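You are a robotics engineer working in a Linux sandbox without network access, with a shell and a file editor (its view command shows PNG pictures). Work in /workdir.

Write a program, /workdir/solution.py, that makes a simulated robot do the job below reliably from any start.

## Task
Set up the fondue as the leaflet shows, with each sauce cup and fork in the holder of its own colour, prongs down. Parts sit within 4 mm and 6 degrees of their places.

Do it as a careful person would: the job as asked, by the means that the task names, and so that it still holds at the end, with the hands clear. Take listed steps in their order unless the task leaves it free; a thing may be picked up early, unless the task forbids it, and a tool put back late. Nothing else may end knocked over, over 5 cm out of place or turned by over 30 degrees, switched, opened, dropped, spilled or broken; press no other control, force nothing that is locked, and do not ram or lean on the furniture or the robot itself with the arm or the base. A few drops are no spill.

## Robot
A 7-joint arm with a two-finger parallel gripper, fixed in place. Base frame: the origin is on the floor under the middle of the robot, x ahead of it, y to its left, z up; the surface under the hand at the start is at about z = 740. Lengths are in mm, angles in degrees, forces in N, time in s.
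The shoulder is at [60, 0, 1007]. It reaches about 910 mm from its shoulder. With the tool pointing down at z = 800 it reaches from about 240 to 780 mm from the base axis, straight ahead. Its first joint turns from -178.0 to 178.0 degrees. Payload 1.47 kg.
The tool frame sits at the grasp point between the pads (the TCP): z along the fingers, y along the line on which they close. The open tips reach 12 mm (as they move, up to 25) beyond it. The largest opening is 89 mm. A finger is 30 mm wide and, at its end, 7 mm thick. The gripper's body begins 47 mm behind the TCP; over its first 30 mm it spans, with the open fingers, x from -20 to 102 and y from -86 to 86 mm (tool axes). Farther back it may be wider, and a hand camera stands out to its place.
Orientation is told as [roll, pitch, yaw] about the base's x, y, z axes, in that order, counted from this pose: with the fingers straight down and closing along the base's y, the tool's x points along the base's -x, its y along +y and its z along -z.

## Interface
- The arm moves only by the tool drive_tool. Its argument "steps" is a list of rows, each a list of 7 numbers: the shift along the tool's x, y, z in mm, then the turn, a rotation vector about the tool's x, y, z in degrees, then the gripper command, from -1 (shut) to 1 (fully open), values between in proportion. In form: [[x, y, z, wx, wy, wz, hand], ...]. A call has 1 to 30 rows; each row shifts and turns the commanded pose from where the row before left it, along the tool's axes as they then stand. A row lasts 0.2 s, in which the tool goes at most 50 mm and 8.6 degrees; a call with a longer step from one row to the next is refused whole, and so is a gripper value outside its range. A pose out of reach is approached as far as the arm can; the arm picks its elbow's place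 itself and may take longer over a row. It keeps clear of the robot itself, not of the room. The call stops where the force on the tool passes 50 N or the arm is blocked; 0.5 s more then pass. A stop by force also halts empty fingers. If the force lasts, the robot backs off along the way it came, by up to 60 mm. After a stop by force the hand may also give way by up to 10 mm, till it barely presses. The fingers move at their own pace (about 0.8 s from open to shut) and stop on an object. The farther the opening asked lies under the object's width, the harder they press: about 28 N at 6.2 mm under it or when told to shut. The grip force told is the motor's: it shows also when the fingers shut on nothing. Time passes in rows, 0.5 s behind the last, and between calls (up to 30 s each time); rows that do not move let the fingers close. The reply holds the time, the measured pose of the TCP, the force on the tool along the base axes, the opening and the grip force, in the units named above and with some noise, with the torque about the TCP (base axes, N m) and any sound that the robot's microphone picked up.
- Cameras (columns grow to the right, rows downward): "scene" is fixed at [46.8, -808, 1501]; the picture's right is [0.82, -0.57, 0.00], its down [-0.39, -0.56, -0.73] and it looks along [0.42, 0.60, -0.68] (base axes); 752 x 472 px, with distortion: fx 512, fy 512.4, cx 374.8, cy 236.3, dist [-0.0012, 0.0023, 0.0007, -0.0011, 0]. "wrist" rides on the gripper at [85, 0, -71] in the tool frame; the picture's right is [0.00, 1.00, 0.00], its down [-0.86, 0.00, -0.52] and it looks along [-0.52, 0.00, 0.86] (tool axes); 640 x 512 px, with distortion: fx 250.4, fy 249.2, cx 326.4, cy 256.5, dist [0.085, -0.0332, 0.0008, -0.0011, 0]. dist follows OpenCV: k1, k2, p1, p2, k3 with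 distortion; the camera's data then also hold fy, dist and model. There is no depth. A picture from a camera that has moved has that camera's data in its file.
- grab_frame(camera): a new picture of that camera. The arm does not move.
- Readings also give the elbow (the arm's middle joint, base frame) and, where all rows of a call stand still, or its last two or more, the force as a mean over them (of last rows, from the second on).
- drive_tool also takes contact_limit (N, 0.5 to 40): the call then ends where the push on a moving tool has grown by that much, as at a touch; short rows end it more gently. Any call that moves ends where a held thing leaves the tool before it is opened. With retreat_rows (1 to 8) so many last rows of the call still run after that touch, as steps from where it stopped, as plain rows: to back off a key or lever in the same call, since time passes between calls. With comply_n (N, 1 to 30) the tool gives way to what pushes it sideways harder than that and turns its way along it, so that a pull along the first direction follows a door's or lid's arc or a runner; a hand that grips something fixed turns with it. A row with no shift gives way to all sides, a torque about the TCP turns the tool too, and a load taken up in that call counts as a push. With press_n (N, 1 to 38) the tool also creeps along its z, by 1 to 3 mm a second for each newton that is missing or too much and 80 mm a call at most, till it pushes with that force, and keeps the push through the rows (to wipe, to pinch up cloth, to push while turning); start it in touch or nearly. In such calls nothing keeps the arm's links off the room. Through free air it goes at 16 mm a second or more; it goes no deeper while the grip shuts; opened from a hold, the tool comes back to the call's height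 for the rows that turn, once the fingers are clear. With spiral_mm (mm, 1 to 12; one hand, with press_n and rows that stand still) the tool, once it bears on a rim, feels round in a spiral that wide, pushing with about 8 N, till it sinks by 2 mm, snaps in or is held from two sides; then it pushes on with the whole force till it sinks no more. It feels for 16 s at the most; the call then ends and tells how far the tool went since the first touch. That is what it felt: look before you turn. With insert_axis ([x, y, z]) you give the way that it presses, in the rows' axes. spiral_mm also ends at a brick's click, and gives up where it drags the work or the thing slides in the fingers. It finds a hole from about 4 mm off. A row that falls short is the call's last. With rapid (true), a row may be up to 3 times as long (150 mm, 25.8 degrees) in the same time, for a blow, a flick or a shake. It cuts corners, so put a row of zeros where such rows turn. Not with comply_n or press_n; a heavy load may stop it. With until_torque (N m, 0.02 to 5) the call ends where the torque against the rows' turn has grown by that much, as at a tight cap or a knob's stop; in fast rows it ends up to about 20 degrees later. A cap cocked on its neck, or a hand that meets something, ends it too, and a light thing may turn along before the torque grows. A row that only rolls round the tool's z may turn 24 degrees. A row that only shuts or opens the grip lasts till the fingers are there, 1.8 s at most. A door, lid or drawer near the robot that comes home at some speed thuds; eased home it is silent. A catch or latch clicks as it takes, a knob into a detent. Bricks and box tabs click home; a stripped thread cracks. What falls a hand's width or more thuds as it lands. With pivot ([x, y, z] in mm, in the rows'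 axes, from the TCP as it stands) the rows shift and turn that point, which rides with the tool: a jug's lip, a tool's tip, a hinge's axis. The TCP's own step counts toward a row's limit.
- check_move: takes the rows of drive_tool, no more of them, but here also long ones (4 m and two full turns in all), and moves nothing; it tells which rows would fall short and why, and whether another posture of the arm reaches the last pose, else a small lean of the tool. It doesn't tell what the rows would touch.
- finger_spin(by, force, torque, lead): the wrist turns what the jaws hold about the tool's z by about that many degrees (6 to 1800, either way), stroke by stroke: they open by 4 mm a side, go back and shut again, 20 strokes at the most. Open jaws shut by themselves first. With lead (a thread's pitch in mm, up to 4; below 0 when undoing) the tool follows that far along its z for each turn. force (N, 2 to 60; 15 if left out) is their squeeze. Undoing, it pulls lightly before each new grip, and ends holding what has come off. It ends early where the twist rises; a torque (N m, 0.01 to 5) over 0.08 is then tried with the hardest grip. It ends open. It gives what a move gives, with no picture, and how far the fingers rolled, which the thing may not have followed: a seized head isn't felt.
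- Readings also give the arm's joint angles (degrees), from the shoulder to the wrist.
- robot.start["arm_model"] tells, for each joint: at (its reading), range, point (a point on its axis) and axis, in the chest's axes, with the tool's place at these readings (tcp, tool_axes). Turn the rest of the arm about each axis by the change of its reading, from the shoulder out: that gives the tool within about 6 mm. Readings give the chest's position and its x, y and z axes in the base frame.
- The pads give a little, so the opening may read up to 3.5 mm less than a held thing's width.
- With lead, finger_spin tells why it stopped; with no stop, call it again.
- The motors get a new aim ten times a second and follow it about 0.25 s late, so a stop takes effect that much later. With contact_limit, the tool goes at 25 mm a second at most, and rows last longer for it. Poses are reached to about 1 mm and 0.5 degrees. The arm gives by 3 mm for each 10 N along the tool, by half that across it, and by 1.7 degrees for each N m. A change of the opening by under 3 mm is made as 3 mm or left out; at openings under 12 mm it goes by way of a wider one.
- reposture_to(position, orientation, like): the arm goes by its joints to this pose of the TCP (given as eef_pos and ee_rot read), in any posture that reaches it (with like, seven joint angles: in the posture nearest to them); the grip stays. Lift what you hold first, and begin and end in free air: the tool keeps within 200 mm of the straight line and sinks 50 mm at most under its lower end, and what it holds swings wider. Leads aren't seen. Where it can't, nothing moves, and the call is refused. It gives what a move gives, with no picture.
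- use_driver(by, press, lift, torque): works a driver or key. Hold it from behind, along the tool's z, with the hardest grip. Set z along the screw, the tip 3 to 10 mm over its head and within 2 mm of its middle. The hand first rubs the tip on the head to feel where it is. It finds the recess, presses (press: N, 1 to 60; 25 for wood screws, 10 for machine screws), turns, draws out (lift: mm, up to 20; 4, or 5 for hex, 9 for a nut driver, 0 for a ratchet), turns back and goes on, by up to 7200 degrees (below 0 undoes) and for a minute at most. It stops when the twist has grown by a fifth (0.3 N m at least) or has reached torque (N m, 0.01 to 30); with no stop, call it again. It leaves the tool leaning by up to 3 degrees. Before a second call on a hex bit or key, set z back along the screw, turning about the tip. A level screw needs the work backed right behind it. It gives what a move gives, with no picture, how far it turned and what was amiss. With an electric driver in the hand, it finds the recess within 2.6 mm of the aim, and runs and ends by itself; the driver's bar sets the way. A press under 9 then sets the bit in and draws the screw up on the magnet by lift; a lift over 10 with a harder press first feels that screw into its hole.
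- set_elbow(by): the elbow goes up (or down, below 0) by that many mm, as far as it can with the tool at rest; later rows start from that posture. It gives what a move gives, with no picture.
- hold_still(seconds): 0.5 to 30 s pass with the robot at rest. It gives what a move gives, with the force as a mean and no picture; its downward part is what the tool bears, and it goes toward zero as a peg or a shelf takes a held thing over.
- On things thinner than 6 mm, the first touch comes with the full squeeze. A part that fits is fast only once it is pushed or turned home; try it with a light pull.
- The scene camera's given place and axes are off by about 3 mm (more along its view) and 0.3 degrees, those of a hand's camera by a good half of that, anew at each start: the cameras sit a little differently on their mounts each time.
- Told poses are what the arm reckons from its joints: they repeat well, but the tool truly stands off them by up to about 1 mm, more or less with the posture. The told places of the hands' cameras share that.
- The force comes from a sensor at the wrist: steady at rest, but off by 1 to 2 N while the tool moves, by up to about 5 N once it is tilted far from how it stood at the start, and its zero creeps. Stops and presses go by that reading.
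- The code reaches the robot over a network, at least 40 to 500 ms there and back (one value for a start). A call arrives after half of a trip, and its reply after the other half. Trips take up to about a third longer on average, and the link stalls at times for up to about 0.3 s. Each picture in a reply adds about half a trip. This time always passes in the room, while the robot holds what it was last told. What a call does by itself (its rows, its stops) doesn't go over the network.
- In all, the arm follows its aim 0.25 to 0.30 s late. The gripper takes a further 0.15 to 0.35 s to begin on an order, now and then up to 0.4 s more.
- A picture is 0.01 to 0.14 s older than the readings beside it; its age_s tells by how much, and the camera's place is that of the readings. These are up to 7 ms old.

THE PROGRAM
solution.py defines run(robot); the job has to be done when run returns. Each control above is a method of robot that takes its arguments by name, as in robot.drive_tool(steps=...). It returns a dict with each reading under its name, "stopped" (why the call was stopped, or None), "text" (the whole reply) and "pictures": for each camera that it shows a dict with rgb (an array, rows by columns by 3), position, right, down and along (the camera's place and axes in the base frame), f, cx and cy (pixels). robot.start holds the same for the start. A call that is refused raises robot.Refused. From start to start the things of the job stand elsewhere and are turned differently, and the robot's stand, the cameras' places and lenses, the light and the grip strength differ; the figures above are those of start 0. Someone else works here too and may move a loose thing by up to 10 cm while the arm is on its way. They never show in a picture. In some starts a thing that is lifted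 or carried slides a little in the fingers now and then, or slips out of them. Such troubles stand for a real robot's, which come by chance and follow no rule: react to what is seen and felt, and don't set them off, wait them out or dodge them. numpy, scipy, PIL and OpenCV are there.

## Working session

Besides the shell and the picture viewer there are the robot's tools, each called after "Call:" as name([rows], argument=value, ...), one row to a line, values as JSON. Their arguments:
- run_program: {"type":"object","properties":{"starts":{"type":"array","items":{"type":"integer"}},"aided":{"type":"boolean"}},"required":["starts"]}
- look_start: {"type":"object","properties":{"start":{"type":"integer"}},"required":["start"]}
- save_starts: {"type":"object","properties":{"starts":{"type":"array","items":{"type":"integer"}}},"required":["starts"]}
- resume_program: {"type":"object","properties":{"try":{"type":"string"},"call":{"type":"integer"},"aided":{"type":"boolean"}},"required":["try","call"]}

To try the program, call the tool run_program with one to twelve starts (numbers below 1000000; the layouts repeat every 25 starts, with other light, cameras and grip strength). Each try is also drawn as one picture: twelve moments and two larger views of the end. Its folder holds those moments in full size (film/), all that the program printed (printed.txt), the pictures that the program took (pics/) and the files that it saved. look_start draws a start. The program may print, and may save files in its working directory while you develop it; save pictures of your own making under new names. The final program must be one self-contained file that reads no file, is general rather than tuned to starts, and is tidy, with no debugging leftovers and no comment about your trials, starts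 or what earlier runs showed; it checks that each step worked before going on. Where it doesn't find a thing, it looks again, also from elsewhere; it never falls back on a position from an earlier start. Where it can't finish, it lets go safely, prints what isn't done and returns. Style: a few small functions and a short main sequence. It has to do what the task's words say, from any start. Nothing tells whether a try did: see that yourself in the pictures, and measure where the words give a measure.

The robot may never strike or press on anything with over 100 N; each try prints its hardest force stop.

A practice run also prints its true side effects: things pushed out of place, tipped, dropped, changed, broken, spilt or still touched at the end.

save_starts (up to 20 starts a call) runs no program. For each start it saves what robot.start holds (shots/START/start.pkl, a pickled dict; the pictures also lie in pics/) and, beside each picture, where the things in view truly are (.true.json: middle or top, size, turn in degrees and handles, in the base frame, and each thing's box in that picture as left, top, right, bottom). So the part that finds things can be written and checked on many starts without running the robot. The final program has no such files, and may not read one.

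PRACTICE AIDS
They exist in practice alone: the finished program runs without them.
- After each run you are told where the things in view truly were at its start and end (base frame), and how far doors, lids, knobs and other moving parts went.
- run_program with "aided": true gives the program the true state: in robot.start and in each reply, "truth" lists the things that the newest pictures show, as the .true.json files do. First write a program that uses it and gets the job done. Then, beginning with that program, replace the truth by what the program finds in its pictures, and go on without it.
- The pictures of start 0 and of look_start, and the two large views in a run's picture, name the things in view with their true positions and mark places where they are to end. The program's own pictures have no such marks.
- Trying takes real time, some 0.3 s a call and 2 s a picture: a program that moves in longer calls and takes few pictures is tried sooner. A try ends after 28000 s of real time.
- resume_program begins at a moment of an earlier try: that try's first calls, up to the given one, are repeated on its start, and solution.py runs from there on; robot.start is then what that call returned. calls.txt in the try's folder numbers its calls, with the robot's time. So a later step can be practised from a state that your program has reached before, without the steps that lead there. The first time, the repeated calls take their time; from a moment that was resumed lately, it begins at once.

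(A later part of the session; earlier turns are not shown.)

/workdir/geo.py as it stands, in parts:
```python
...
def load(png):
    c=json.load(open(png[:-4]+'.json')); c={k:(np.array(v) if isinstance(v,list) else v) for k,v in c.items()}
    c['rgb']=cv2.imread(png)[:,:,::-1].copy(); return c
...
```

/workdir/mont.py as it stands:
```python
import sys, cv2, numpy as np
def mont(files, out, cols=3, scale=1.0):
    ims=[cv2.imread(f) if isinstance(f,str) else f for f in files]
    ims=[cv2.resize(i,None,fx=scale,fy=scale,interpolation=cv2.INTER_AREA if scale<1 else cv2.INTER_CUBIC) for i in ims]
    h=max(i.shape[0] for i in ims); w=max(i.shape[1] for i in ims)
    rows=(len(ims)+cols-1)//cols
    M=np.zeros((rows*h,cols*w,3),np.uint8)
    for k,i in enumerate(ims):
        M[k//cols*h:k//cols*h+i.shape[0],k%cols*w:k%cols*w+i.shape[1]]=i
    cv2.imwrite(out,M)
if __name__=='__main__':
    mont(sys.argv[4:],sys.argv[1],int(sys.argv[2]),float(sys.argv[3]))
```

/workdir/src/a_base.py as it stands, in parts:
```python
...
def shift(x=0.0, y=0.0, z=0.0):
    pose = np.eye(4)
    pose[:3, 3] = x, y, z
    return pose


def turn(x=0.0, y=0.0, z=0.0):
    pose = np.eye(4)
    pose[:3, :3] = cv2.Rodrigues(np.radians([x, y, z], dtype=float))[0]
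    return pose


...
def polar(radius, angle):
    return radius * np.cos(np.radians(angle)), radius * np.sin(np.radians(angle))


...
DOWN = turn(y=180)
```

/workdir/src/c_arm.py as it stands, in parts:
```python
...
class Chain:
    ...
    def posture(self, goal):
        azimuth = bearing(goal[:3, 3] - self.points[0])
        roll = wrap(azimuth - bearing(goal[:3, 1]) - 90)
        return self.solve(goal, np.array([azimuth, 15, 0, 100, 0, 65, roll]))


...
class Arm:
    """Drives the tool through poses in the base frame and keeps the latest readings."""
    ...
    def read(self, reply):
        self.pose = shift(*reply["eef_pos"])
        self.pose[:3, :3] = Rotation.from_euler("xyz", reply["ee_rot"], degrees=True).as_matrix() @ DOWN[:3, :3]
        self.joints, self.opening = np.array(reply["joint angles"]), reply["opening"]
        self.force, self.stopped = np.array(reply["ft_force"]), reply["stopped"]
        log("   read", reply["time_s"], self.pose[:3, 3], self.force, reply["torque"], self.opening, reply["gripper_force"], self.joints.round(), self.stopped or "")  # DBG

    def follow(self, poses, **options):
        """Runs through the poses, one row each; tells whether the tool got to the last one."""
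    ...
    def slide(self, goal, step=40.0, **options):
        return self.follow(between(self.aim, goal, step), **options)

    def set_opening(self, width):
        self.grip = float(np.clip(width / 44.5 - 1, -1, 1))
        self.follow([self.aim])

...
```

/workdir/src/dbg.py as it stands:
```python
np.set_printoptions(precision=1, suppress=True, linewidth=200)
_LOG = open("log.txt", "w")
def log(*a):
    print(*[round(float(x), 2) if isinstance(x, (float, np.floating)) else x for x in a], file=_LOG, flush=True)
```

View /workdir/v/a.png

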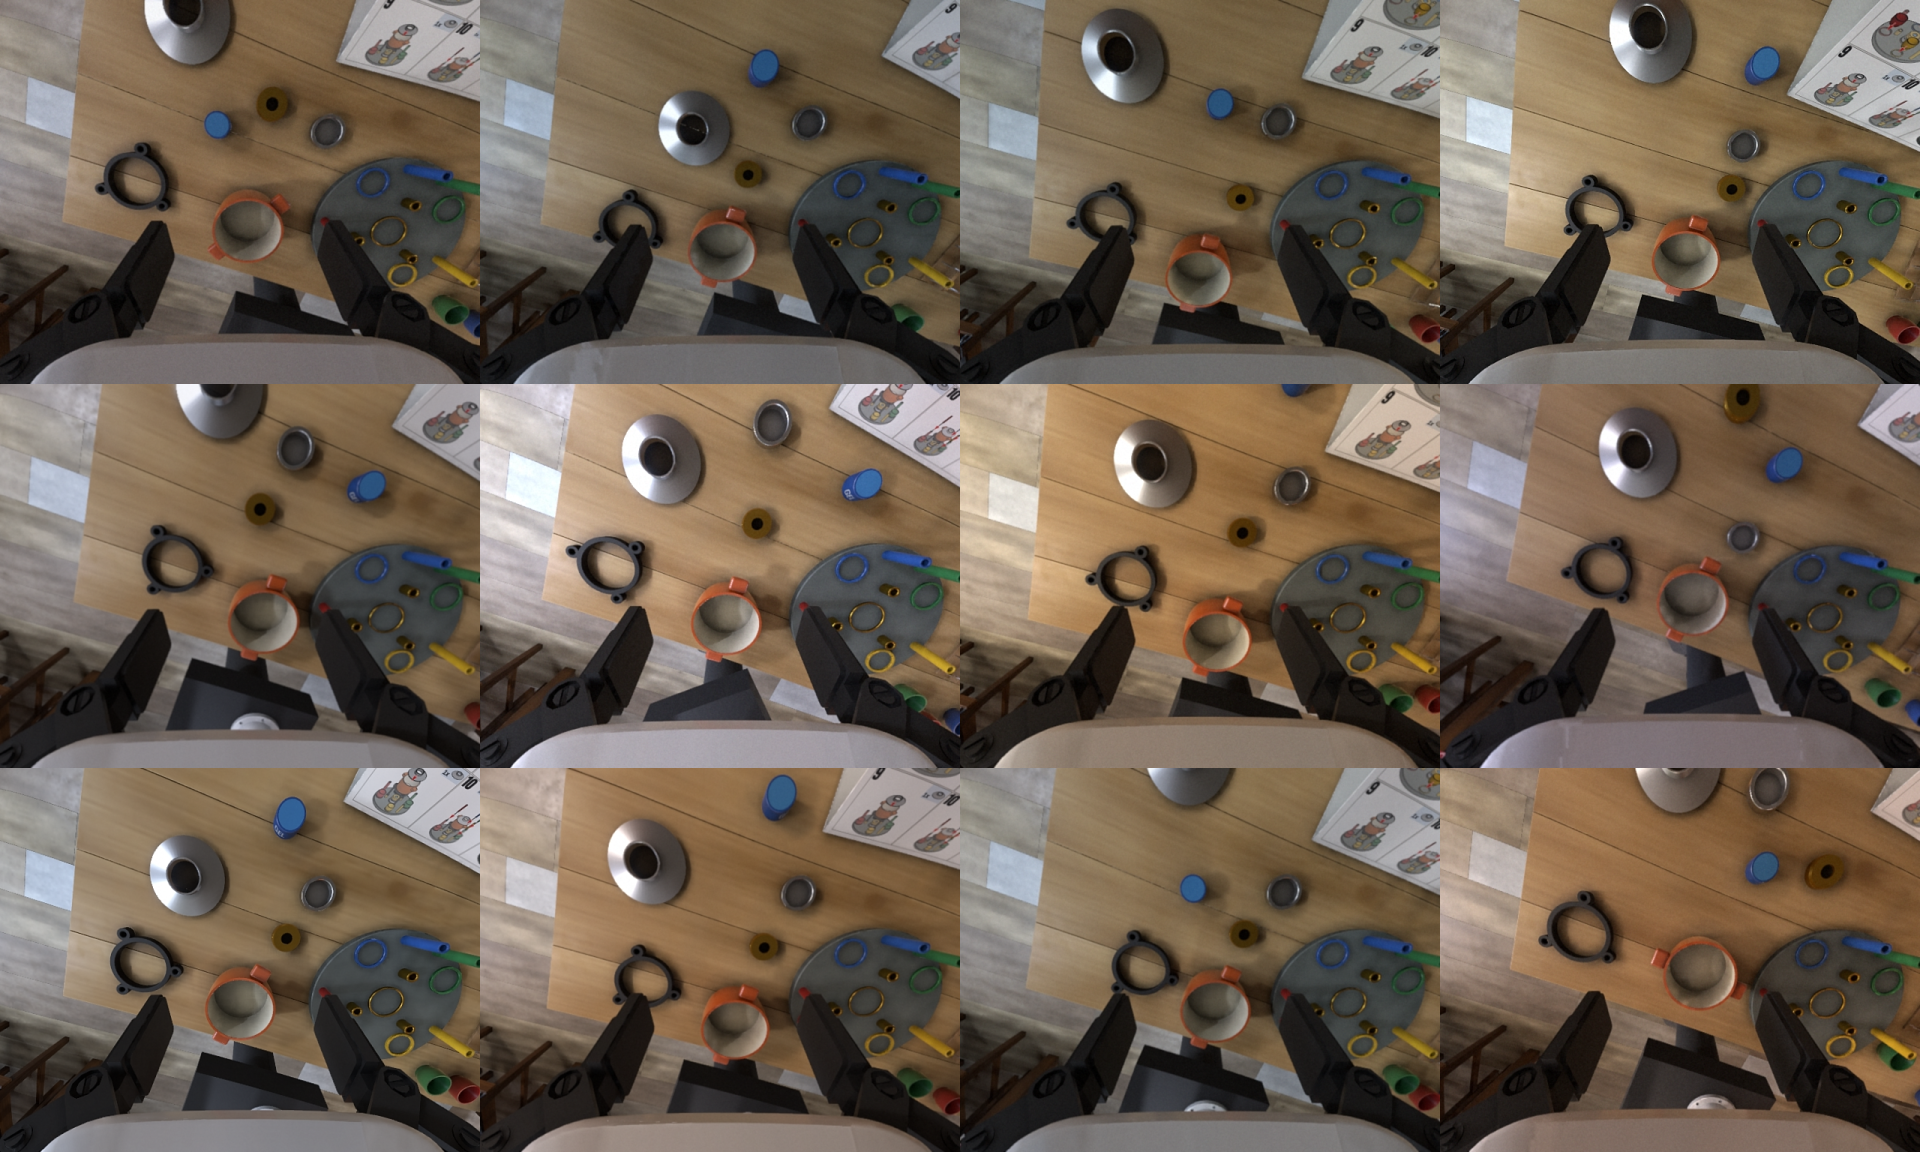

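View /workdir/v/b.png

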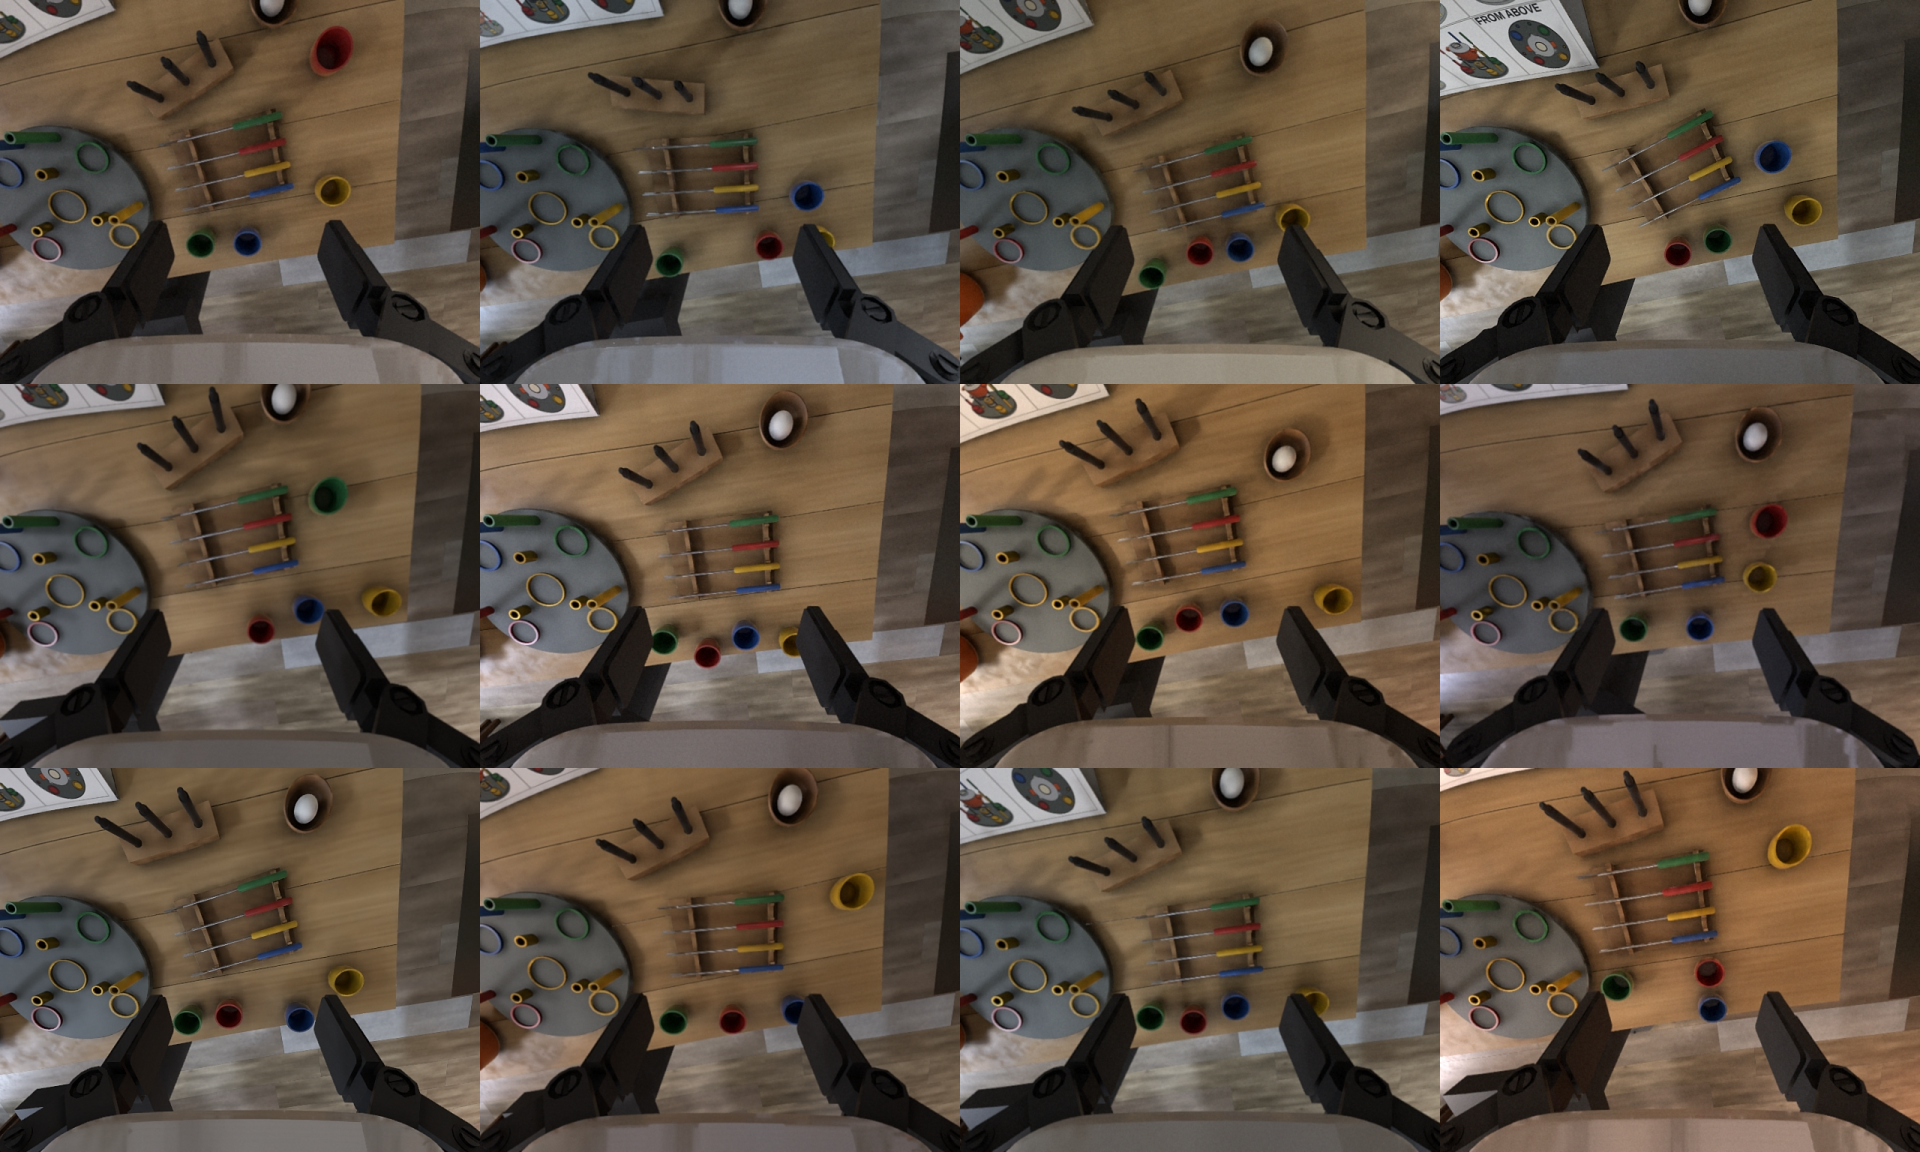

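```bash
cd /workdir && python3 -c "
import json
for t in json.load(open('shots/0/pics/000_scene.true.json'))['things']: print(t['name'],t['centre'],t['size'],t['yaw'])
"; cat m2.py | head -80; ls runs runs/006_start0/pics | head -80
```

```text
soapstone fondue slab [506.0, -44.0, 784.0] [290.0, 290.0, 88.0] -91.0
burner cup [651.0, 153.0, 749.0] [58.0, 58.0, 18.0] 85.0
fuel tin [689.0, 240.0, 756.0] [44.0, 44.0, 32.0] -118.0
burner crown [604.0, 240.0, 748.0] [53.0, 53.0, 17.0] 52.0
iron leg [671.0, -278.0, 798.0] [12.0, 12.0, 105.0] -91.0
iron leg [671.0, -328.0, 798.0] [12.0, 12.0, 105.0] -91.0
iron leg [670.0, -378.0, 798.0] [12.0, 12.0, 105.0] -91.0
pot ring [315.0, 415.0, 748.0] [134.0, 131.0, 16.0] 12.0
fondue pot [414.0, 222.0, 777.0] [172.0, 124.0, 74.0] 9.0
splash guard [633.0, 452.0, 756.0] [126.0, 126.0, 32.0] -34.0
green sauce cup [366.0, -238.0, 758.0] [54.0, 54.0, 36.0] -87.0
red sauce cup [336.0, -362.0, 758.0] [54.0, 54.0, 36.0] 55.0
blue sauce cup [487.0, -566.0, 758.0] [54.0, 54.0, 36.0] 166.0
yellow sauce cup [382.0, -539.0, 758.0] [54.0, 54.0, 36.0] 25.0
blue fondue fork [447.0, -367.0, 762.0] [12.0, 12.0, 220.0] 1.0
yellow fondue fork [489.0, -366.0, 762.0] [12.0, 12.0, 220.0] 1.0
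from meas import *
from mont import mont
m=np.load('m0.npy')
F=sorted(glob.glob('runs/006_start0/pics/*wrist.png'))[1:]
V=lambda a,b:[prep(f) for f in F[a:b]]
out=[]
def top(*names):
    return lambda p,cc:[circ(p['x'],p['y'],p['z'+n],p['r'+n],48) for n in names]
pol=lambda p,r,a:(p['x']+r*np.cos(np.radians(a+p['yaw'])),p['y']+r*np.sin(np.radians(a+p['yaw'])))
C=V(12,15)+[prep('runs/004_start0/pics/033_wrist.png')]
def f(p,cc):
    L=top('o','i')(p,cc)+[circ(p['x'],p['y'],740.5,p['rb'],48),circ(p['x'],p['y'],740.5,p['rbi'],48)]
    for a in (0,120,240): L+=[circ(*pol(p,p['Re'],a),p['ze'],p['ei'],14),circ(*pol(p,p['Re'],a),p['ze2'],p['eo'],a=np.radians(a+p['yaw']+np.linspace(-110,110,12)))]
    return L
p,_=bundle(C,f,dict(x=317,y=405.5,yaw=102,zo=753,ro=56,zi=753,ri=46,Re=65,ze=756,ze2=756,ei=5.5,eo=11.5,rb=56,rbi=46),m,ws=(4,3,2,2,1.5)); out+=draw(C,f,p,m,[317,405,750],125,1.6)
P='runs/004_start0/pics/'
C=[prep(P+f'{n:03d}_wrist.png') for n in (2,7,16,38)]
def f(p,cc):
    R=Rot.from_euler('ZY',[p['yaw'],-p['t']],degrees=True); Q=lambda s,w:R.apply([s,w,0])+[p['x'],p['y'],p['z']]
    c=[Q(0,p['w']),Q(p['h'],p['w']),Q(p['h'],-p['w']),Q(0,-p['w'])]
    return [line(c[i],c[i-1],20) for i in range(4)]
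p,_=bundle(C,f,dict(x=768,y=-22,z=745,yaw=-5,t=60,w=212,h=300),m,ws=(20,15,10,6,4,3,2,2)); out+=draw(C,f,p,m,[840,-30,870],300,400/600)
mont(out,'v/a.png',4,1)
C=V(23,27); cc=corrected(C[0],m)
o=[]
for cc,pt in ((corrected(V(23,24)[0],m),[488,-366,763]),(corrected(V(23,24)[0],m),[446,-367,763]),(corrected(V(26,27)[0],m),[446,-367,763]),(corrected(V(20,21)[0],m),[446,-367,763])):
    a=np.radians(91.34); S,Z=np.meshgrid(np.arange(60,120,.075),np.arange(12,-12,-.075)); Pp=np.array(pt)+S[...,None]*[np.cos(a),np.sin(a),0]+Z[...,None]*[0,0,1]
    q=proj(cc,Pp).astype(np.float32); im=np.clip(1.4*cv2.remap(cc['rgb'][:,:,::-1],q[...,0],q[...,1],cv2.INTER_CUBIC),0,255).astype(np.uint8)
    for z in range(-12,12,2): cv2.line(im,(760,int((12-z)/.075)),(800,int((12-z)/.075)),(255,255,0),1)
    o.append(im)
mont(o,'v/b.png',2,1)
runs:
002_start1
004_start0
005_start0
006_start0
007_start104
007_start108
008_start101
008_start103
008_start105
008_start106
008_start110
008_start111
008_start114
008_start117
008_start118
008_start119
008_start121
008_start123

runs/006_start0/pics:
000_scene.json
000_scene.png
000_wrist.json
000_wrist.png
007_wrist.json
007_wrist.png
013_wrist.json
013_wrist.png
019_wrist.json
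019_wrist.png
025_wrist.json
025_wrist.png
031_wrist.json
031_wrist.png
037_wrist.json
037_wrist.png
043_wrist.json
043_wrist.png
049_wrist.json
049_wrist.png
055_wrist.json
055_wrist.png
061_wrist.json
061_wrist.png
067_wrist.json
067_wrist.png
073_wrist.json
073_wrist.png
079_wrist.json
079_wrist.png
085_wrist.json
085_wrist.png
091_wrist.json
091_wrist.png
097_wrist.json
097_wrist.png
103_wrist.json
103_wrist.png
109_wrist.json
109_wrist.png
115_wrist.json
115_wrist.png
122_wrist.json
122_wrist.png
128_wrist.json
128_wrist.png
134_wrist.json
134_wrist.png
140_wrist.json
140_wrist.png
145_wrist.json
145_wrist.png
151_wrist.json
151_wrist.png
157_wrist.json
157_wrist.png
163_wrist.json
163_wrist.png
168_wrist.json
```

View /workdir/start0/pics/000_scene.png

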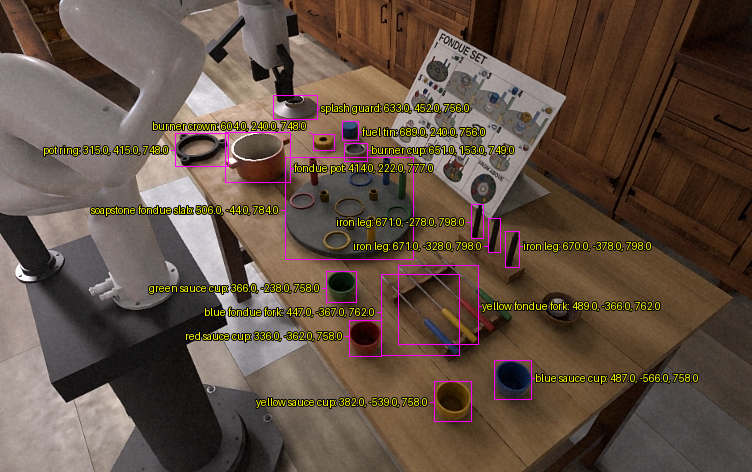

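```bash
cd /workdir && cp body.py body_survey.py && cat > exp_common.py <<'EOF'

def ext(w): return 12+np.sqrt(55**2-(35.465-(88.9-w)/2)**2)-42.04
class X:
    def __init__(s,robot):
        s.r=robot; s.a=Arm(robot)
    def go(s,T):
        a=s.a; q=a.chain.posture(T)
        angles = Rotation.from_matrix(T[:3, :3] @ DOWN[:3, :3]).as_euler("xyz", degrees=True)
        a.read(s.r.reposture_to(position=T[:3,3].tolist(),orientation=angles.tolist(),like=q.tolist())); a.aim=T
    def pic(s,tag='',cam='wrist'):
        r=s.r.grab_frame(camera=cam); log('pic',tag,[(t['name'],t['centre'],t['yaw'],t['tilt']) for t in r.get('truth',[]) if tag and tag in t['name']])
    def pick(s,name,P,grip,w,op,H=920):
        a=s.a; log('PICK',name); T=P@grip; up=shift(z=H-T[2,3])@T
        s.go(up); a.set_opening(op); s.pic(name); a.slide(shift(z=25)@T); a.slide(T,10); a.set_opening(0); a.slide(shift(z=25)@T,10); a.slide(up); s.pic(name)
    def place(s,name,P,grip,op,depth,H=920):
        a=s.a; log('PLACE',name); T=P@grip; up=shift(z=H-T[2,3])@T
        s.go(up); s.pic(name); a.slide(shift(z=depth+8)@T); s.pic(name); log('target',T[:3,3])
        ok=a.slide(shift(z=-3)@T,3,contact_limit=5); log('off',a.pose[:3,3]-T[:3,3]); s.pic(name)
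        if a.pose[2,3]-T[2,3]>3.5:
            a.follow([a.aim]*3,press_n=10,spiral_mm=3); log('spiral',a.pose[:3,3]-T[:3,3]); a.aim=a.pose; s.pic(name)
        a.set_opening(op); a.slide(up); s.pic(name)
def G(tip,w,yaw,y=0,x=0): return turn(z=yaw)@shift(x,y,tip+ext(w))@DOWN
EOF
cat > body.py <<'EOF'
def run(robot):
    x=X(robot); a=x.a
    S=shift(506,-44,756)@turn(z=-1)
    def at(r,ang,z=0): return S@shift(*polar(r,ang),z)
    g=G(5,58,180); x.pick('burner cup',shift(651,153,740),g,58,80); x.place('burner cup',S,g,72,5)
    g=G(19,44,180); x.pick('tin',shift(689,240,740),g,44,70); x.place('tin',S@shift(z=3),g,60,16)
    g=G(4,52,180); x.pick('crown',shift(604,240,740),g,52,76); x.place('crown',S@shift(z=28),g,66,10)
    for n,p,ang,yaw in (('yellow s',(382,-539),-135,135),('blue s',(487,-566),45,135),('red s',(336,-362),135,225),('green s',(366,-238),-45,225)):
        g=G(18,55,180); x.pick(n,shift(*p,740),g,55,78); x.place(n,at(111,ang)@turn(z=yaw-180),g,68,7)
    for p,ang,yaw in (((671,-278),0,180),((671,-328),120,120),((670,-378),-120,240)):
        g=G(66,12,90); x.pick('leg',shift(*p,746),g,12,36,H=960); x.place('leg',at(65,ang,3)@turn(z=yaw-90),g,30,22,H=980)
EOF
cat src/a_base.py src/dbg.py src/c_arm.py exp_common.py body.py > solution.py
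```

```text
(no output)
```

Call:
run_program(starts=[0], aided=true)

```text
start 0: the program crashed; ended at 115 s after 76 calls; force stops 0; side effects: none; picture: runs/009_start0/film.png
truly, at the start (base frame, mm): soapstone fondue slab middle [506.0, -44.0, 784.0], turned -91.0 degrees; burner cup middle [651.0, 153.0, 749.0], turned 85.0 degrees; fuel tin middle [689.0, 240.0, 756.0], turned -118.0 degrees; burner crown middle [604.0, 240.0, 748.0], turned 52.0 degrees; iron leg middle [671.0, -278.0, 798.0], turned -91.0 degrees; iron leg middle [671.0, -328.0, 798.0], turned -91.0 degrees; iron leg middle [670.0, -378.0, 798.0], turned -91.0 degrees; pot ring middle [315.0, 415.0, 748.0], turned 12.0 degrees; fondue pot middle [414.0, 222.0, 777.0], turned 9.0 degrees; splash guard middle [633.0, 452.0, 756.0], turned -34.0 degrees; green sauce cup middle [366.0, -238.0, 758.0], turned -87.0 degrees; red sauce cup middle [336.0, -362.0, 758.0], turned 55.0 degrees; blue sauce cup middle [487.0, -566.0, 758.0], turned 166.0 degrees; yellow sauce cup middle [382.0, -539.0, 758.0], turned 25.0 degrees; blue fondue fork middle [447.0, -367.0, 762.0], turned 1.0 degrees; yellow fondue fork middle [489.0, -366.0, 762.0], turned 1.0 degrees
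truly, at the end (base frame, mm): soapstone fondue slab middle [507.0, -44.0, 784.0], turned -91.0 degrees; burner cup middle [506.0, -45.0, 767.0], turned 81.0 degrees; fuel tin middle [505.0, -45.0, 778.0], turned -118.0 degrees; burner crown middle [506.0, -44.0, 789.0], turned 51.0 degrees; iron leg middle [671.0, -278.0, 798.0], turned -91.0 degrees; iron leg middle [671.0, -328.0, 798.0], turned -91.0 degrees; iron leg middle [670.0, -378.0, 798.0], turned -91.0 degrees; pot ring middle [315.0, 415.0, 748.0], turned 12.0 degrees; fondue pot middle [414.0, 222.0, 777.0], turned 9.0 degrees; splash guard middle [633.0, 452.0, 756.0], turned -34.0 degrees; green sauce cup middle [366.0, -238.0, 758.0], turned -87.0 degrees; red sauce cup middle [336.0, -362.0, 758.0], turned 55.0 degrees; blue sauce cup middle [487.0, -566.0, 758.0], turned 166.0 degrees; yellow sauce cup middle [427.0, -121.0, 776.0], turned -16.0 degrees; blue fondue fork middle [447.0, -367.0, 762.0], turned 1.0 degrees; yellow fondue fork middle [489.0, -366.0, 762.0], turned 1.0 degrees
Traceback (most recent call last):
  File "solution.py", line 211, in run
    g=G(18,55,180); x.pick(n,shift(*p,740),g,55,78); x.place(n,at(111,ang)@turn(z=yaw-180),g,68,7)
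                    ~~~~~~^^^^^^^^^^^^^^^^^^^^^^^^^
  File "solution.py", line 194, in pick
    s.go(up); a.set_opening(op); s.pic(name); a.slide(shift(z=25)@T); a.slide(T,10); a.set_opening(0); a.slide(shift(z=25)@T,10); a.slide(up); s.pic(name)
    ~~~~^^^^
  File "solution.py", line 189, in go
    a.read(s.r.reposture_to(position=T[:3,3].tolist(),orientation=angles.tolist(),like=q.tolist())); a.aim=T
                                                                                       ^^^^^^^^
AttributeError: 'NoneType' object has no attribute 'tolist'
```

```bash
cd /workdir && cut -c1-200 runs/009_start0/log.txt; python3 mont.py v/a.png 4 0.75 $(ls runs/009_start0/pics/*wrist.png | tail -n +2 | head -16)
```

```text
   read 0.0 [ 391.    20.4 1065.7] [0. 0. 0.] [0.0, 0.0, 0.0] 88.8 0.1 [  74.  -50.  -45.  125.  -33.   94. -142.] 
PICK burner cup
   read 3.9 [651.2 153.  919.9] [0.1 0.1 0.2] [-0.03, 0.03, -0.01] 88.8 0.1 [15. 30. -0. 84.  0. 66. 14.] 
   read 5.6 [651.2 152.9 920.2] [ 0.1 -0.1  0.3] [-0.01, 0.03, -0.01] 80.0 0.1 [15. 30. -0. 84.  0. 66. 14.] 
pic burner cup [('burner cup', [651.0, 153.0, 749.0], 85.0, 0)]
   read 7.5 [651.9 153.  792.4] [0.3 0.2 0.4] [-0.03, 0.03, -0.01] 80.0 0.7 [15. 39. -0. 92.  0. 50. 14.] 
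   read 8.8 [651.8 153.1 767. ] [-0.4 -0.2  0.2] [0.01, -0.05, -0.01] 80.0 0.1 [15. 41. -0. 92.  0. 47. 14.] 
   read 10.9 [651.4 152.9 766.5] [-0.1 -0.2  0.1] [0.0, -0.03, 0.0] 57.6 28.5 [15. 41. -0. 92.  0. 47. 14.] 
   read 12.2 [651.1 153.2 791.1] [-0.2 -0.1 -0.8] [0.0, -0.03, -0.02] 57.6 27.2 [15. 39. -0. 92.  0. 50. 14.] 
   read 13.9 [650.9 153.  920. ] [-0.1  0.  -0.3] [-0.02, 0.0, -0.01] 57.6 27.9 [14. 30.  0. 84.  0. 66. 14.] 
pic burner cup [('burner cup', [651.0, 153.0, 903.0], 85.0, 0)]
PLACE burner cup
   read 16.7 [506.5 -43.1 920.5] [ 0.   0.1 -0.2] [-0.02, 0.01, -0.02] 57.6 27.6 [  2.  -1.  -7. 126.  -0.  55.  -4.] 
pic burner cup [('burner cup', [506.0, -43.0, 903.0], 85.0, 0)]
   read 19.4 [505.7 -43.8 796.1] [-0.2 -0.1 -0.8] [0.0, -0.03, -0.02] 57.6 27.6 [  1.  12.  -6. 133.   2.  34.  -6.] 
pic burner cup [('burner cup', [505.0, -44.0, 778.0], 85.0, 0)]
target [506.  -44.  782.2]
   read 21.7 [507.1 -44.  784.8] [ 0.3 -0.5  0.5] [0.07, 0.01, -0.02] 57.6 28.4 [  1.  14.  -6. 133.   3.  32.  -7.] stopped in row 6: the force on the tool changed by as much as was asked; the comman
off [1.1 0.  2.6]
pic burner cup [('burner cup', [507.0, -44.0, 767.0], 85.0, 0)]
   read 23.4 [506.8 -44.  784.8] [-0.2 -0.3  0.2] [0.02, -0.03, -0.01] 71.5 0.0 [  1.  14.  -6. 133.   3.  32.  -7.] 
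   read 25.7 [505.3 -44.1 919.1] [0.  0.2 0.1] [-0.05, -0.01, -0.02] 71.5 0.1 [  1.  -1.  -7. 126.  -0.  54.  -5.] 
pic burner cup [('burner cup', [506.0, -44.0, 767.0], 85.0, 0)]
PICK tin
   read 29.0 [688.7 239.4 920.6] [ 0.  -0.2  0.2] [0.0, -0.01, -0.01] 71.5 0.0 [21. 45. -0. 59.  0. 76. 21.] 
   read 31.6 [689.4 240.2 919.6] [ 0.   0.1 -0.1] [-0.03, 0.0, -0.01] 68.8 0.0 [21. 46. -0. 59.  0. 76. 21.] 
pic tin [('fuel tin', [689.0, 240.0, 756.0], -118.0, 0)]
   read 33.4 [688.5 240.2 807. ] [-0.4  0.  -0.4] [-0.02, -0.03, -0.02] 68.8 0.0 [21. 50. -0. 69. -0. 61. 21.] 
   read 34.7 [688.7 239.8 782.7] [ 0.1 -0.2  0.2] [0.01, 0.02, -0.01] 68.8 0.1 [21. 52. -0. 69. -0. 58. 21.] 
   read 36.8 [688.9 240.2 782.8] [0.  0.1 0. ] [0.0, -0.03, -0.01] 43.5 27.6 [21. 52. -0. 69. -0. 58. 21.] 
   read 38.1 [688.6 239.8 807.7] [-0.2 -0.3 -0.4] [0.02, -0.03, -0.02] 43.5 27.8 [21. 50.  0. 69. -0. 61. 21.] 
   read 39.4 [688.2 239.7 917.8] [-0.2 -0.3 -1.6] [0.03, -0.03, -0.01] 43.5 27.6 [21. 46.  0. 59. -0. 76. 21.] 
pic tin [('fuel tin', [690.0, 240.0, 894.0], -118.0, 0)]
PLACE tin
   read 42.0 [505.9 -44.  920.3] [ 0.  -0.3 -0.5] [0.02, 0.01, -0.01] 43.5 28.1 [  2.  -1.  -7. 126.  -0.  55.  -4.] 
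pic tin [('fuel tin', [506.0, -45.0, 894.0], -119.0, 0)]
   read 43.7 [505.6 -44.1 825.3] [-0.4 -0.2 -0.4] [0.01, -0.06, 0.0] 43.5 27.8 [  1.   9.  -7. 132.   2.  39.  -6.] 
pic tin [('fuel tin', [506.0, -44.0, 798.0], -119.0, 0)]
target [506.  -44.  801.4]
   read 46.6 [506.3 -44.2 804.9] [-0.2  0.1  0.3] [-0.02, -0.01, -0.02] 43.5 28.0 [  1.  11.  -7. 133.   2.  36.  -6.] stopped in row 9: the force on the tool changed by as much as was asked; the comm
off [ 0.3 -0.2  3.5]
pic tin [('fuel tin', [506.0, -45.0, 778.0], -119.0, 0)]
   read 54.6 [503.8 -44.4 805. ] [0.5 0.4 1.2] [0.01, 0.05, -0.01] 43.5 27.7 [  1.  10.  -7. 135.   2.  34.  -7.] stopped in row 3: it sank and bears again, or is held from two sides; the commanded po
spiral [-2.2 -0.4  3.6]
pic tin [('fuel tin', [505.0, -45.0, 779.0], -118.0, 2)]
   read 56.2 [503.8 -44.5 805. ] [0.  0.  0.1] [-0.01, -0.01, 0.0] 59.5 0.0 [  1.  10.  -7. 135.   2.  34.  -7.] 
   read 57.5 [505.2 -44.4 920.7] [ 0.2 -0.4 -0.2] [0.06, 0.04, 0.0] 59.5 0.1 [  1.  -1.  -7. 127.  -0.  54.  -4.] 
pic tin [('fuel tin', [505.0, -45.0, 778.0], -119.0, 0)]
PICK crown
   read 60.3 [604.5 238.5 919.7] [-0.6 -0.2  0.2] [0.02, -0.08, -0.01] 59.5 0.0 [24. 26.  0. 90. -0. 64. 24.] 
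   read 62.4 [604.  240.1 920. ] [ 0.1  0.  -0.2] [-0.01, 0.01, 0.0] 75.5 0.0 [24. 26.  0. 90. -0. 64. 24.] 
pic crown [('burner crown', [604.0, 240.0, 748.0], 52.0, 0)]
   read 64.3 [604.8 240.4 792.4] [0.4 0.3 0.8] [-0.06, 0.05, -0.02] 75.5 0.0 [24. 36.  0. 97. -0. 47. 24.] 
   read 65.6 [604.8 240.1 766.5] [-0.1  0.   0. ] [-0.02, -0.01, -0.01] 75.5 0.1 [24. 38.  0. 97. -0. 44. 24.] 
   read 67.7 [604.6 240.  766.4] [ 0.  -0.4  0.4] [0.03, 0.03, -0.01] 53.6 27.3 [24. 38.  0. 97. -0. 44. 24.] 
   read 69.0 [604.  239.8 791.6] [-0.2 -0.1 -0.3] [0.0, -0.04, -0.02] 53.6 27.7 [24. 36.  0. 97. -0. 47. 24.] 
   read 70.5 [603.6 239.8 919.1] [ 0.1 -0.2 -0.4] [0.03, 0.01, -0.02] 53.6 27.6 [23. 26.  1. 90. -0. 64. 24.] 
pic crown [('burner crown', [604.0, 240.0, 902.0], 52.0, 0)]
PLACE crown
   read 72.6 [506.  -44.2 919.6] [-0.1 -0.1 -0.3] [-0.02, 0.0, -0.01] 53.6 27.9 [  4.  -1. -10. 126.  -0.  55.  -4.] 
pic crown [('burner crown', [506.0, -44.0, 902.0], 51.0, 0)]
   read 74.2 [505.7 -43.9 828. ] [ 0.  -0.2 -0.4] [0.01, 0.0, -0.01] 53.6 28.3 [  4.   8.  -9. 132.   2.  40.  -6.] 
pic crown [('burner crown', [506.0, -44.0, 810.0], 51.0, 0)]
target [506.  -44.  810.3]
   read 76.7 [506.2 -44.3 807.3] [0.  0.1 0.2] [-0.02, 0.01, -0.01] 53.6 27.7 [  4.  11.  -9. 133.   3.  36.  -7.] 
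off [ 0.2 -0.3 -3. ]
pic crown [('burner crown', [506.0, -44.0, 790.0], 51.0, 0)]
   read 78.5 [506.2 -44.3 807.3] [-0.1  0.2  0.3] [-0.04, -0.01, -0.01] 65.9 0.0 [  4.  11.  -9. 133.   3.  36.  -7.] 
   read 79.8 [505.8 -44.1 920.3] [-0.1 -0.7  0.3] [0.1, 0.0, -0.01] 65.9 0.1 [  4.  -1.  -9. 126.  -0.  55.  -4.] 
pic crown [('burner crown', [506.0, -44.0, 789.0], 51.0, 0)]
PICK yellow s
   read 83.1 [ 382.8 -537.5  920.1] [ 0.  -0.3  0. ] [0.02, -0.01, -0.01] 65.9 0.0 [-58.  33.  -1.  79.   0.  68. -59.] 
   read 85.2 [ 381.5 -539.   919.8] [0.  0.2 0.2] [-0.05, 0.01, -0.01] 78.1 0.0 [-58.  33.  -1.  79.   0.  68. -60.] 
pic yellow s [('yellow sauce cup', [382.0, -539.0, 758.0], 25.0, 0)]
   read 87.0 [ 381.5 -538.9  804.1] [ 0.  -0.5  0. ] [0.05, 0.01, -0.01] 78.1 0.0 [-58.  41.  -1.  86.   1.  53. -60.] 
   read 88.4 [ 381.7 -539.2  779.2] [0.  0.  0.1] [-0.01, 0.0, -0.02] 78.1 0.0 [-58.  43.  -1.  86.   1.  50. -60.] 
   read 90.5 [ 381.6 -539.1  779.6] [0.  0.3 0.4] [-0.06, -0.01, -0.01] 55.2 28.1 [-58.  43.  -1.  86.   1.  50. -60.] 
   read 91.8 [ 381.7 -538.8  804.5] [ 0.1  0.1 -0.4] [-0.01, 0.0, -0.01] 55.2 27.9 [-58.  41.  -1.  86.   1.  53. -60.] 
   read 93.3 [ 381.9 -538.8  920.4] [ 0.   0.1 -0.3] [-0.03, 0.01, -0.02] 55.2 27.7 [-58.  33.  -2.  79.   1.  68. -60.] 
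pic yellow s [('yellow sauce cup', [382.0, -539.0, 899.0], 25.0, 0)]
PLACE yellow s
   read 96.2 [ 425.9 -120.6  919.9] [-0.2 -0.3 -0.3] [0.01, -0.03, -0.02] 55.2 27.5 [-19. -13.   0. 139.   0.  54.  27.] 
pic yellow s [('yellow sauce cup', [427.0, -121.0, 898.0], -21.0, 0)]
   read 97.8 [ 426.4 -121.2  811.2] [ 0.   0.6 -0.4] [-0.11, 0.02, -0.01] 55.2 27.8 [-18.   0.   0. 146.   0.  34.  28.] 
pic yellow s [('yellow sauce cup', [427.0, -122.0, 789.0], -21.0, 0)]
target [ 426.2 -121.1  795.7]
   read 100.0 [ 426.  -121.   800.1] [-0.2  0.4 -0.4] [-0.01, 0.04, -0.03] 55.2 27.4 [-18.   2.   0. 146.   0.  32.  28.] stopped in row 6: the force on the tool changed by as much as was asked; the c
off [-0.2  0.1  4.4]
pic yellow s [('yellow sauce cup', [427.0, -122.0, 778.0], -21.0, 1)]
   read 111.0 [ 426.6 -120.2  797. ] [ 0.1  0.  -0.9] [-0.02, 0.03, -0.01] 54.1 25.3 [-18.   3.  -0. 145.  -1.  32.  29.] stopped in row 3: it sank and bears again, or is held from two sides; the comm
spiral [0.4 0.9 1.3]
pic yellow s [('yellow sauce cup', [427.0, -121.0, 776.0], -17.0, 1)]
   read 112.6 [ 426.2 -120.3  796.2] [-1.7 -1.5 -1.4] [-0.09, 0.1, -0.05] 67.2 0.1 [-18.   3.  -0. 145.  -1.  32.  29.] 
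   read 114.2 [ 426.2 -120.6  920. ] [ 0.1 -0.1  0.1] [0.0, 0.01, -0.01] 67.5 0.0 [-18. -13.  -1. 139.  -0.  54.  28.] 
pic yellow s [('yellow sauce cup', [427.0, -121.0, 776.0], -16.0, 0)]
PICK blue s
```

View /workdir/v/a.png

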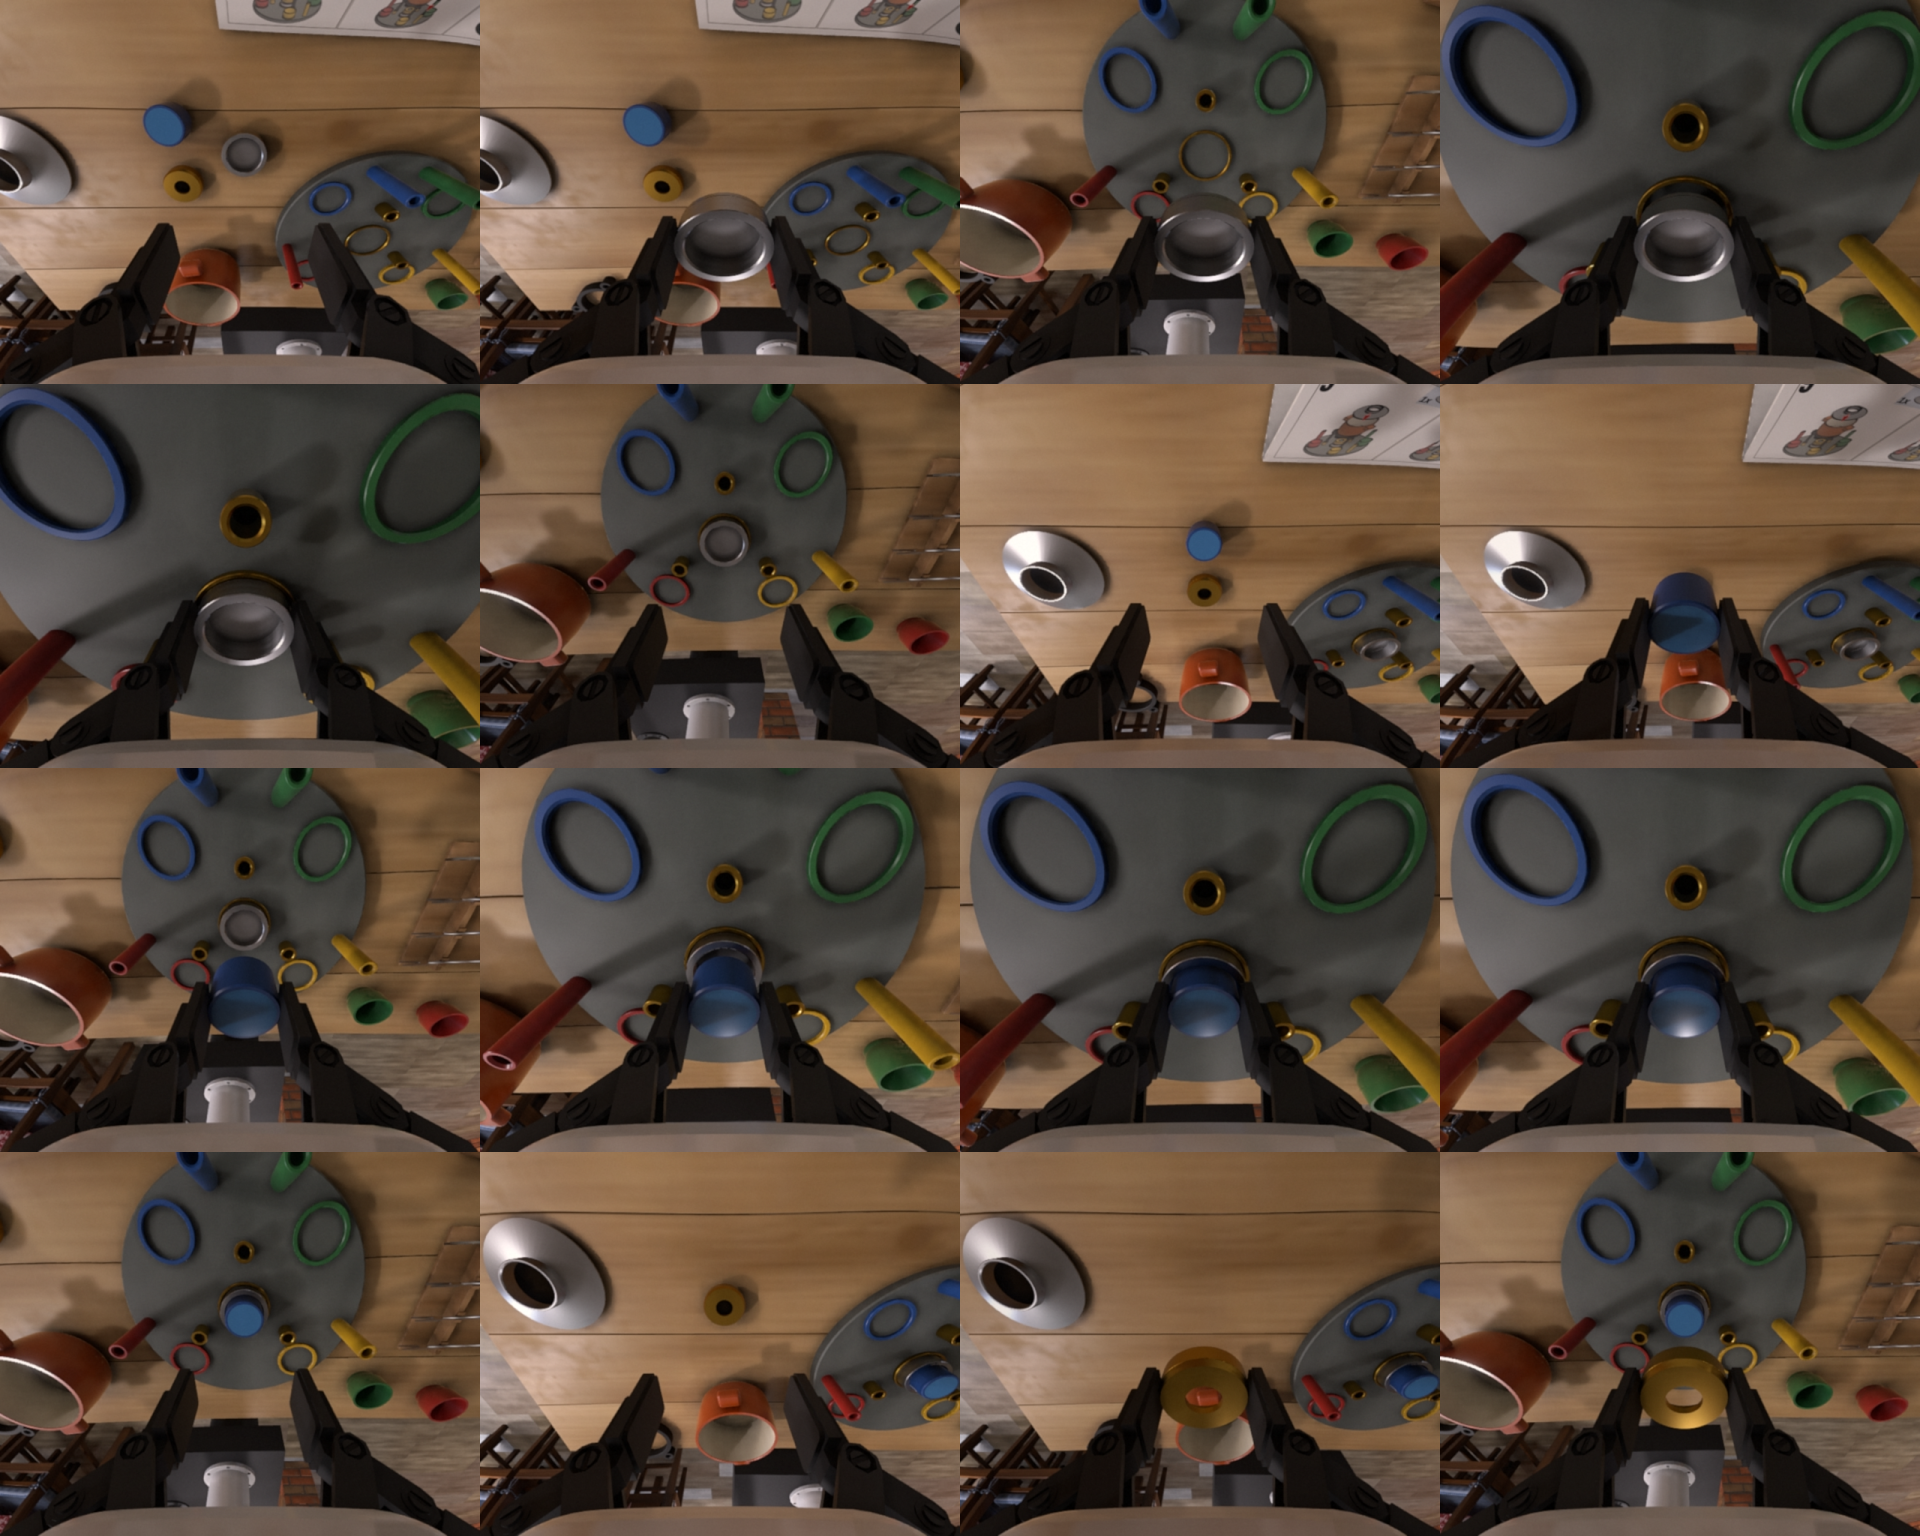

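```bash
cd /workdir && tail -3 runs/009_start0/calls.txt | cut -c1-200
sed -i 's/^        if a.pose\[2,3\]-T\[2,3\]>3.5:/        if a.pose[2,3]-T[2,3]>spi:/; s/def place(s,name,P,grip,op,depth,H=920):/def place(s,name,P,grip,op,depth,H=920,spi=3.5,over=3):/; s/ok=a.slide(shift(z=-3)@T,3/ok=a.slide(shift(z=-over)@T,3/' exp_common.py
cat > body.py <<'EOF'
def run(robot):
    x=X(robot); a=x.a; a.grip=a.opening/44.5-1
    S=shift(506.5,-44,758)@turn(z=-1)
    def at(r,ang,z=0): return S@shift(*polar(r,ang),z)
    for n,p,ang,yaw in (('blue s',(487,-566),45,135),('red s',(336,-362),135,225),('green s',(366,-238),-45,225)):
        g=G(18,55,180); x.pick(n,shift(*p,740),g,55,78,H=880); x.place(n,at(111,ang)@turn(z=yaw-180),g,68,7)
    for p,ang,yaw in (((671,-278),0,180),((671,-328),120,120),((670,-378),-120,240)):
        g=G(66,12,180); x.pick('leg',shift(*p,746),g,12,30,H=900); x.place('leg',at(65,ang,0)@turn(z=yaw-180),g,30,22,H=980,spi=8)
EOF
cat src/a_base.py src/dbg.py src/c_arm.py exp_common.py body.py > solution.py
```

```text
74 112.6 s drive_tool
75 114.2 s drive_tool
76 114.4 s grab_frame
```

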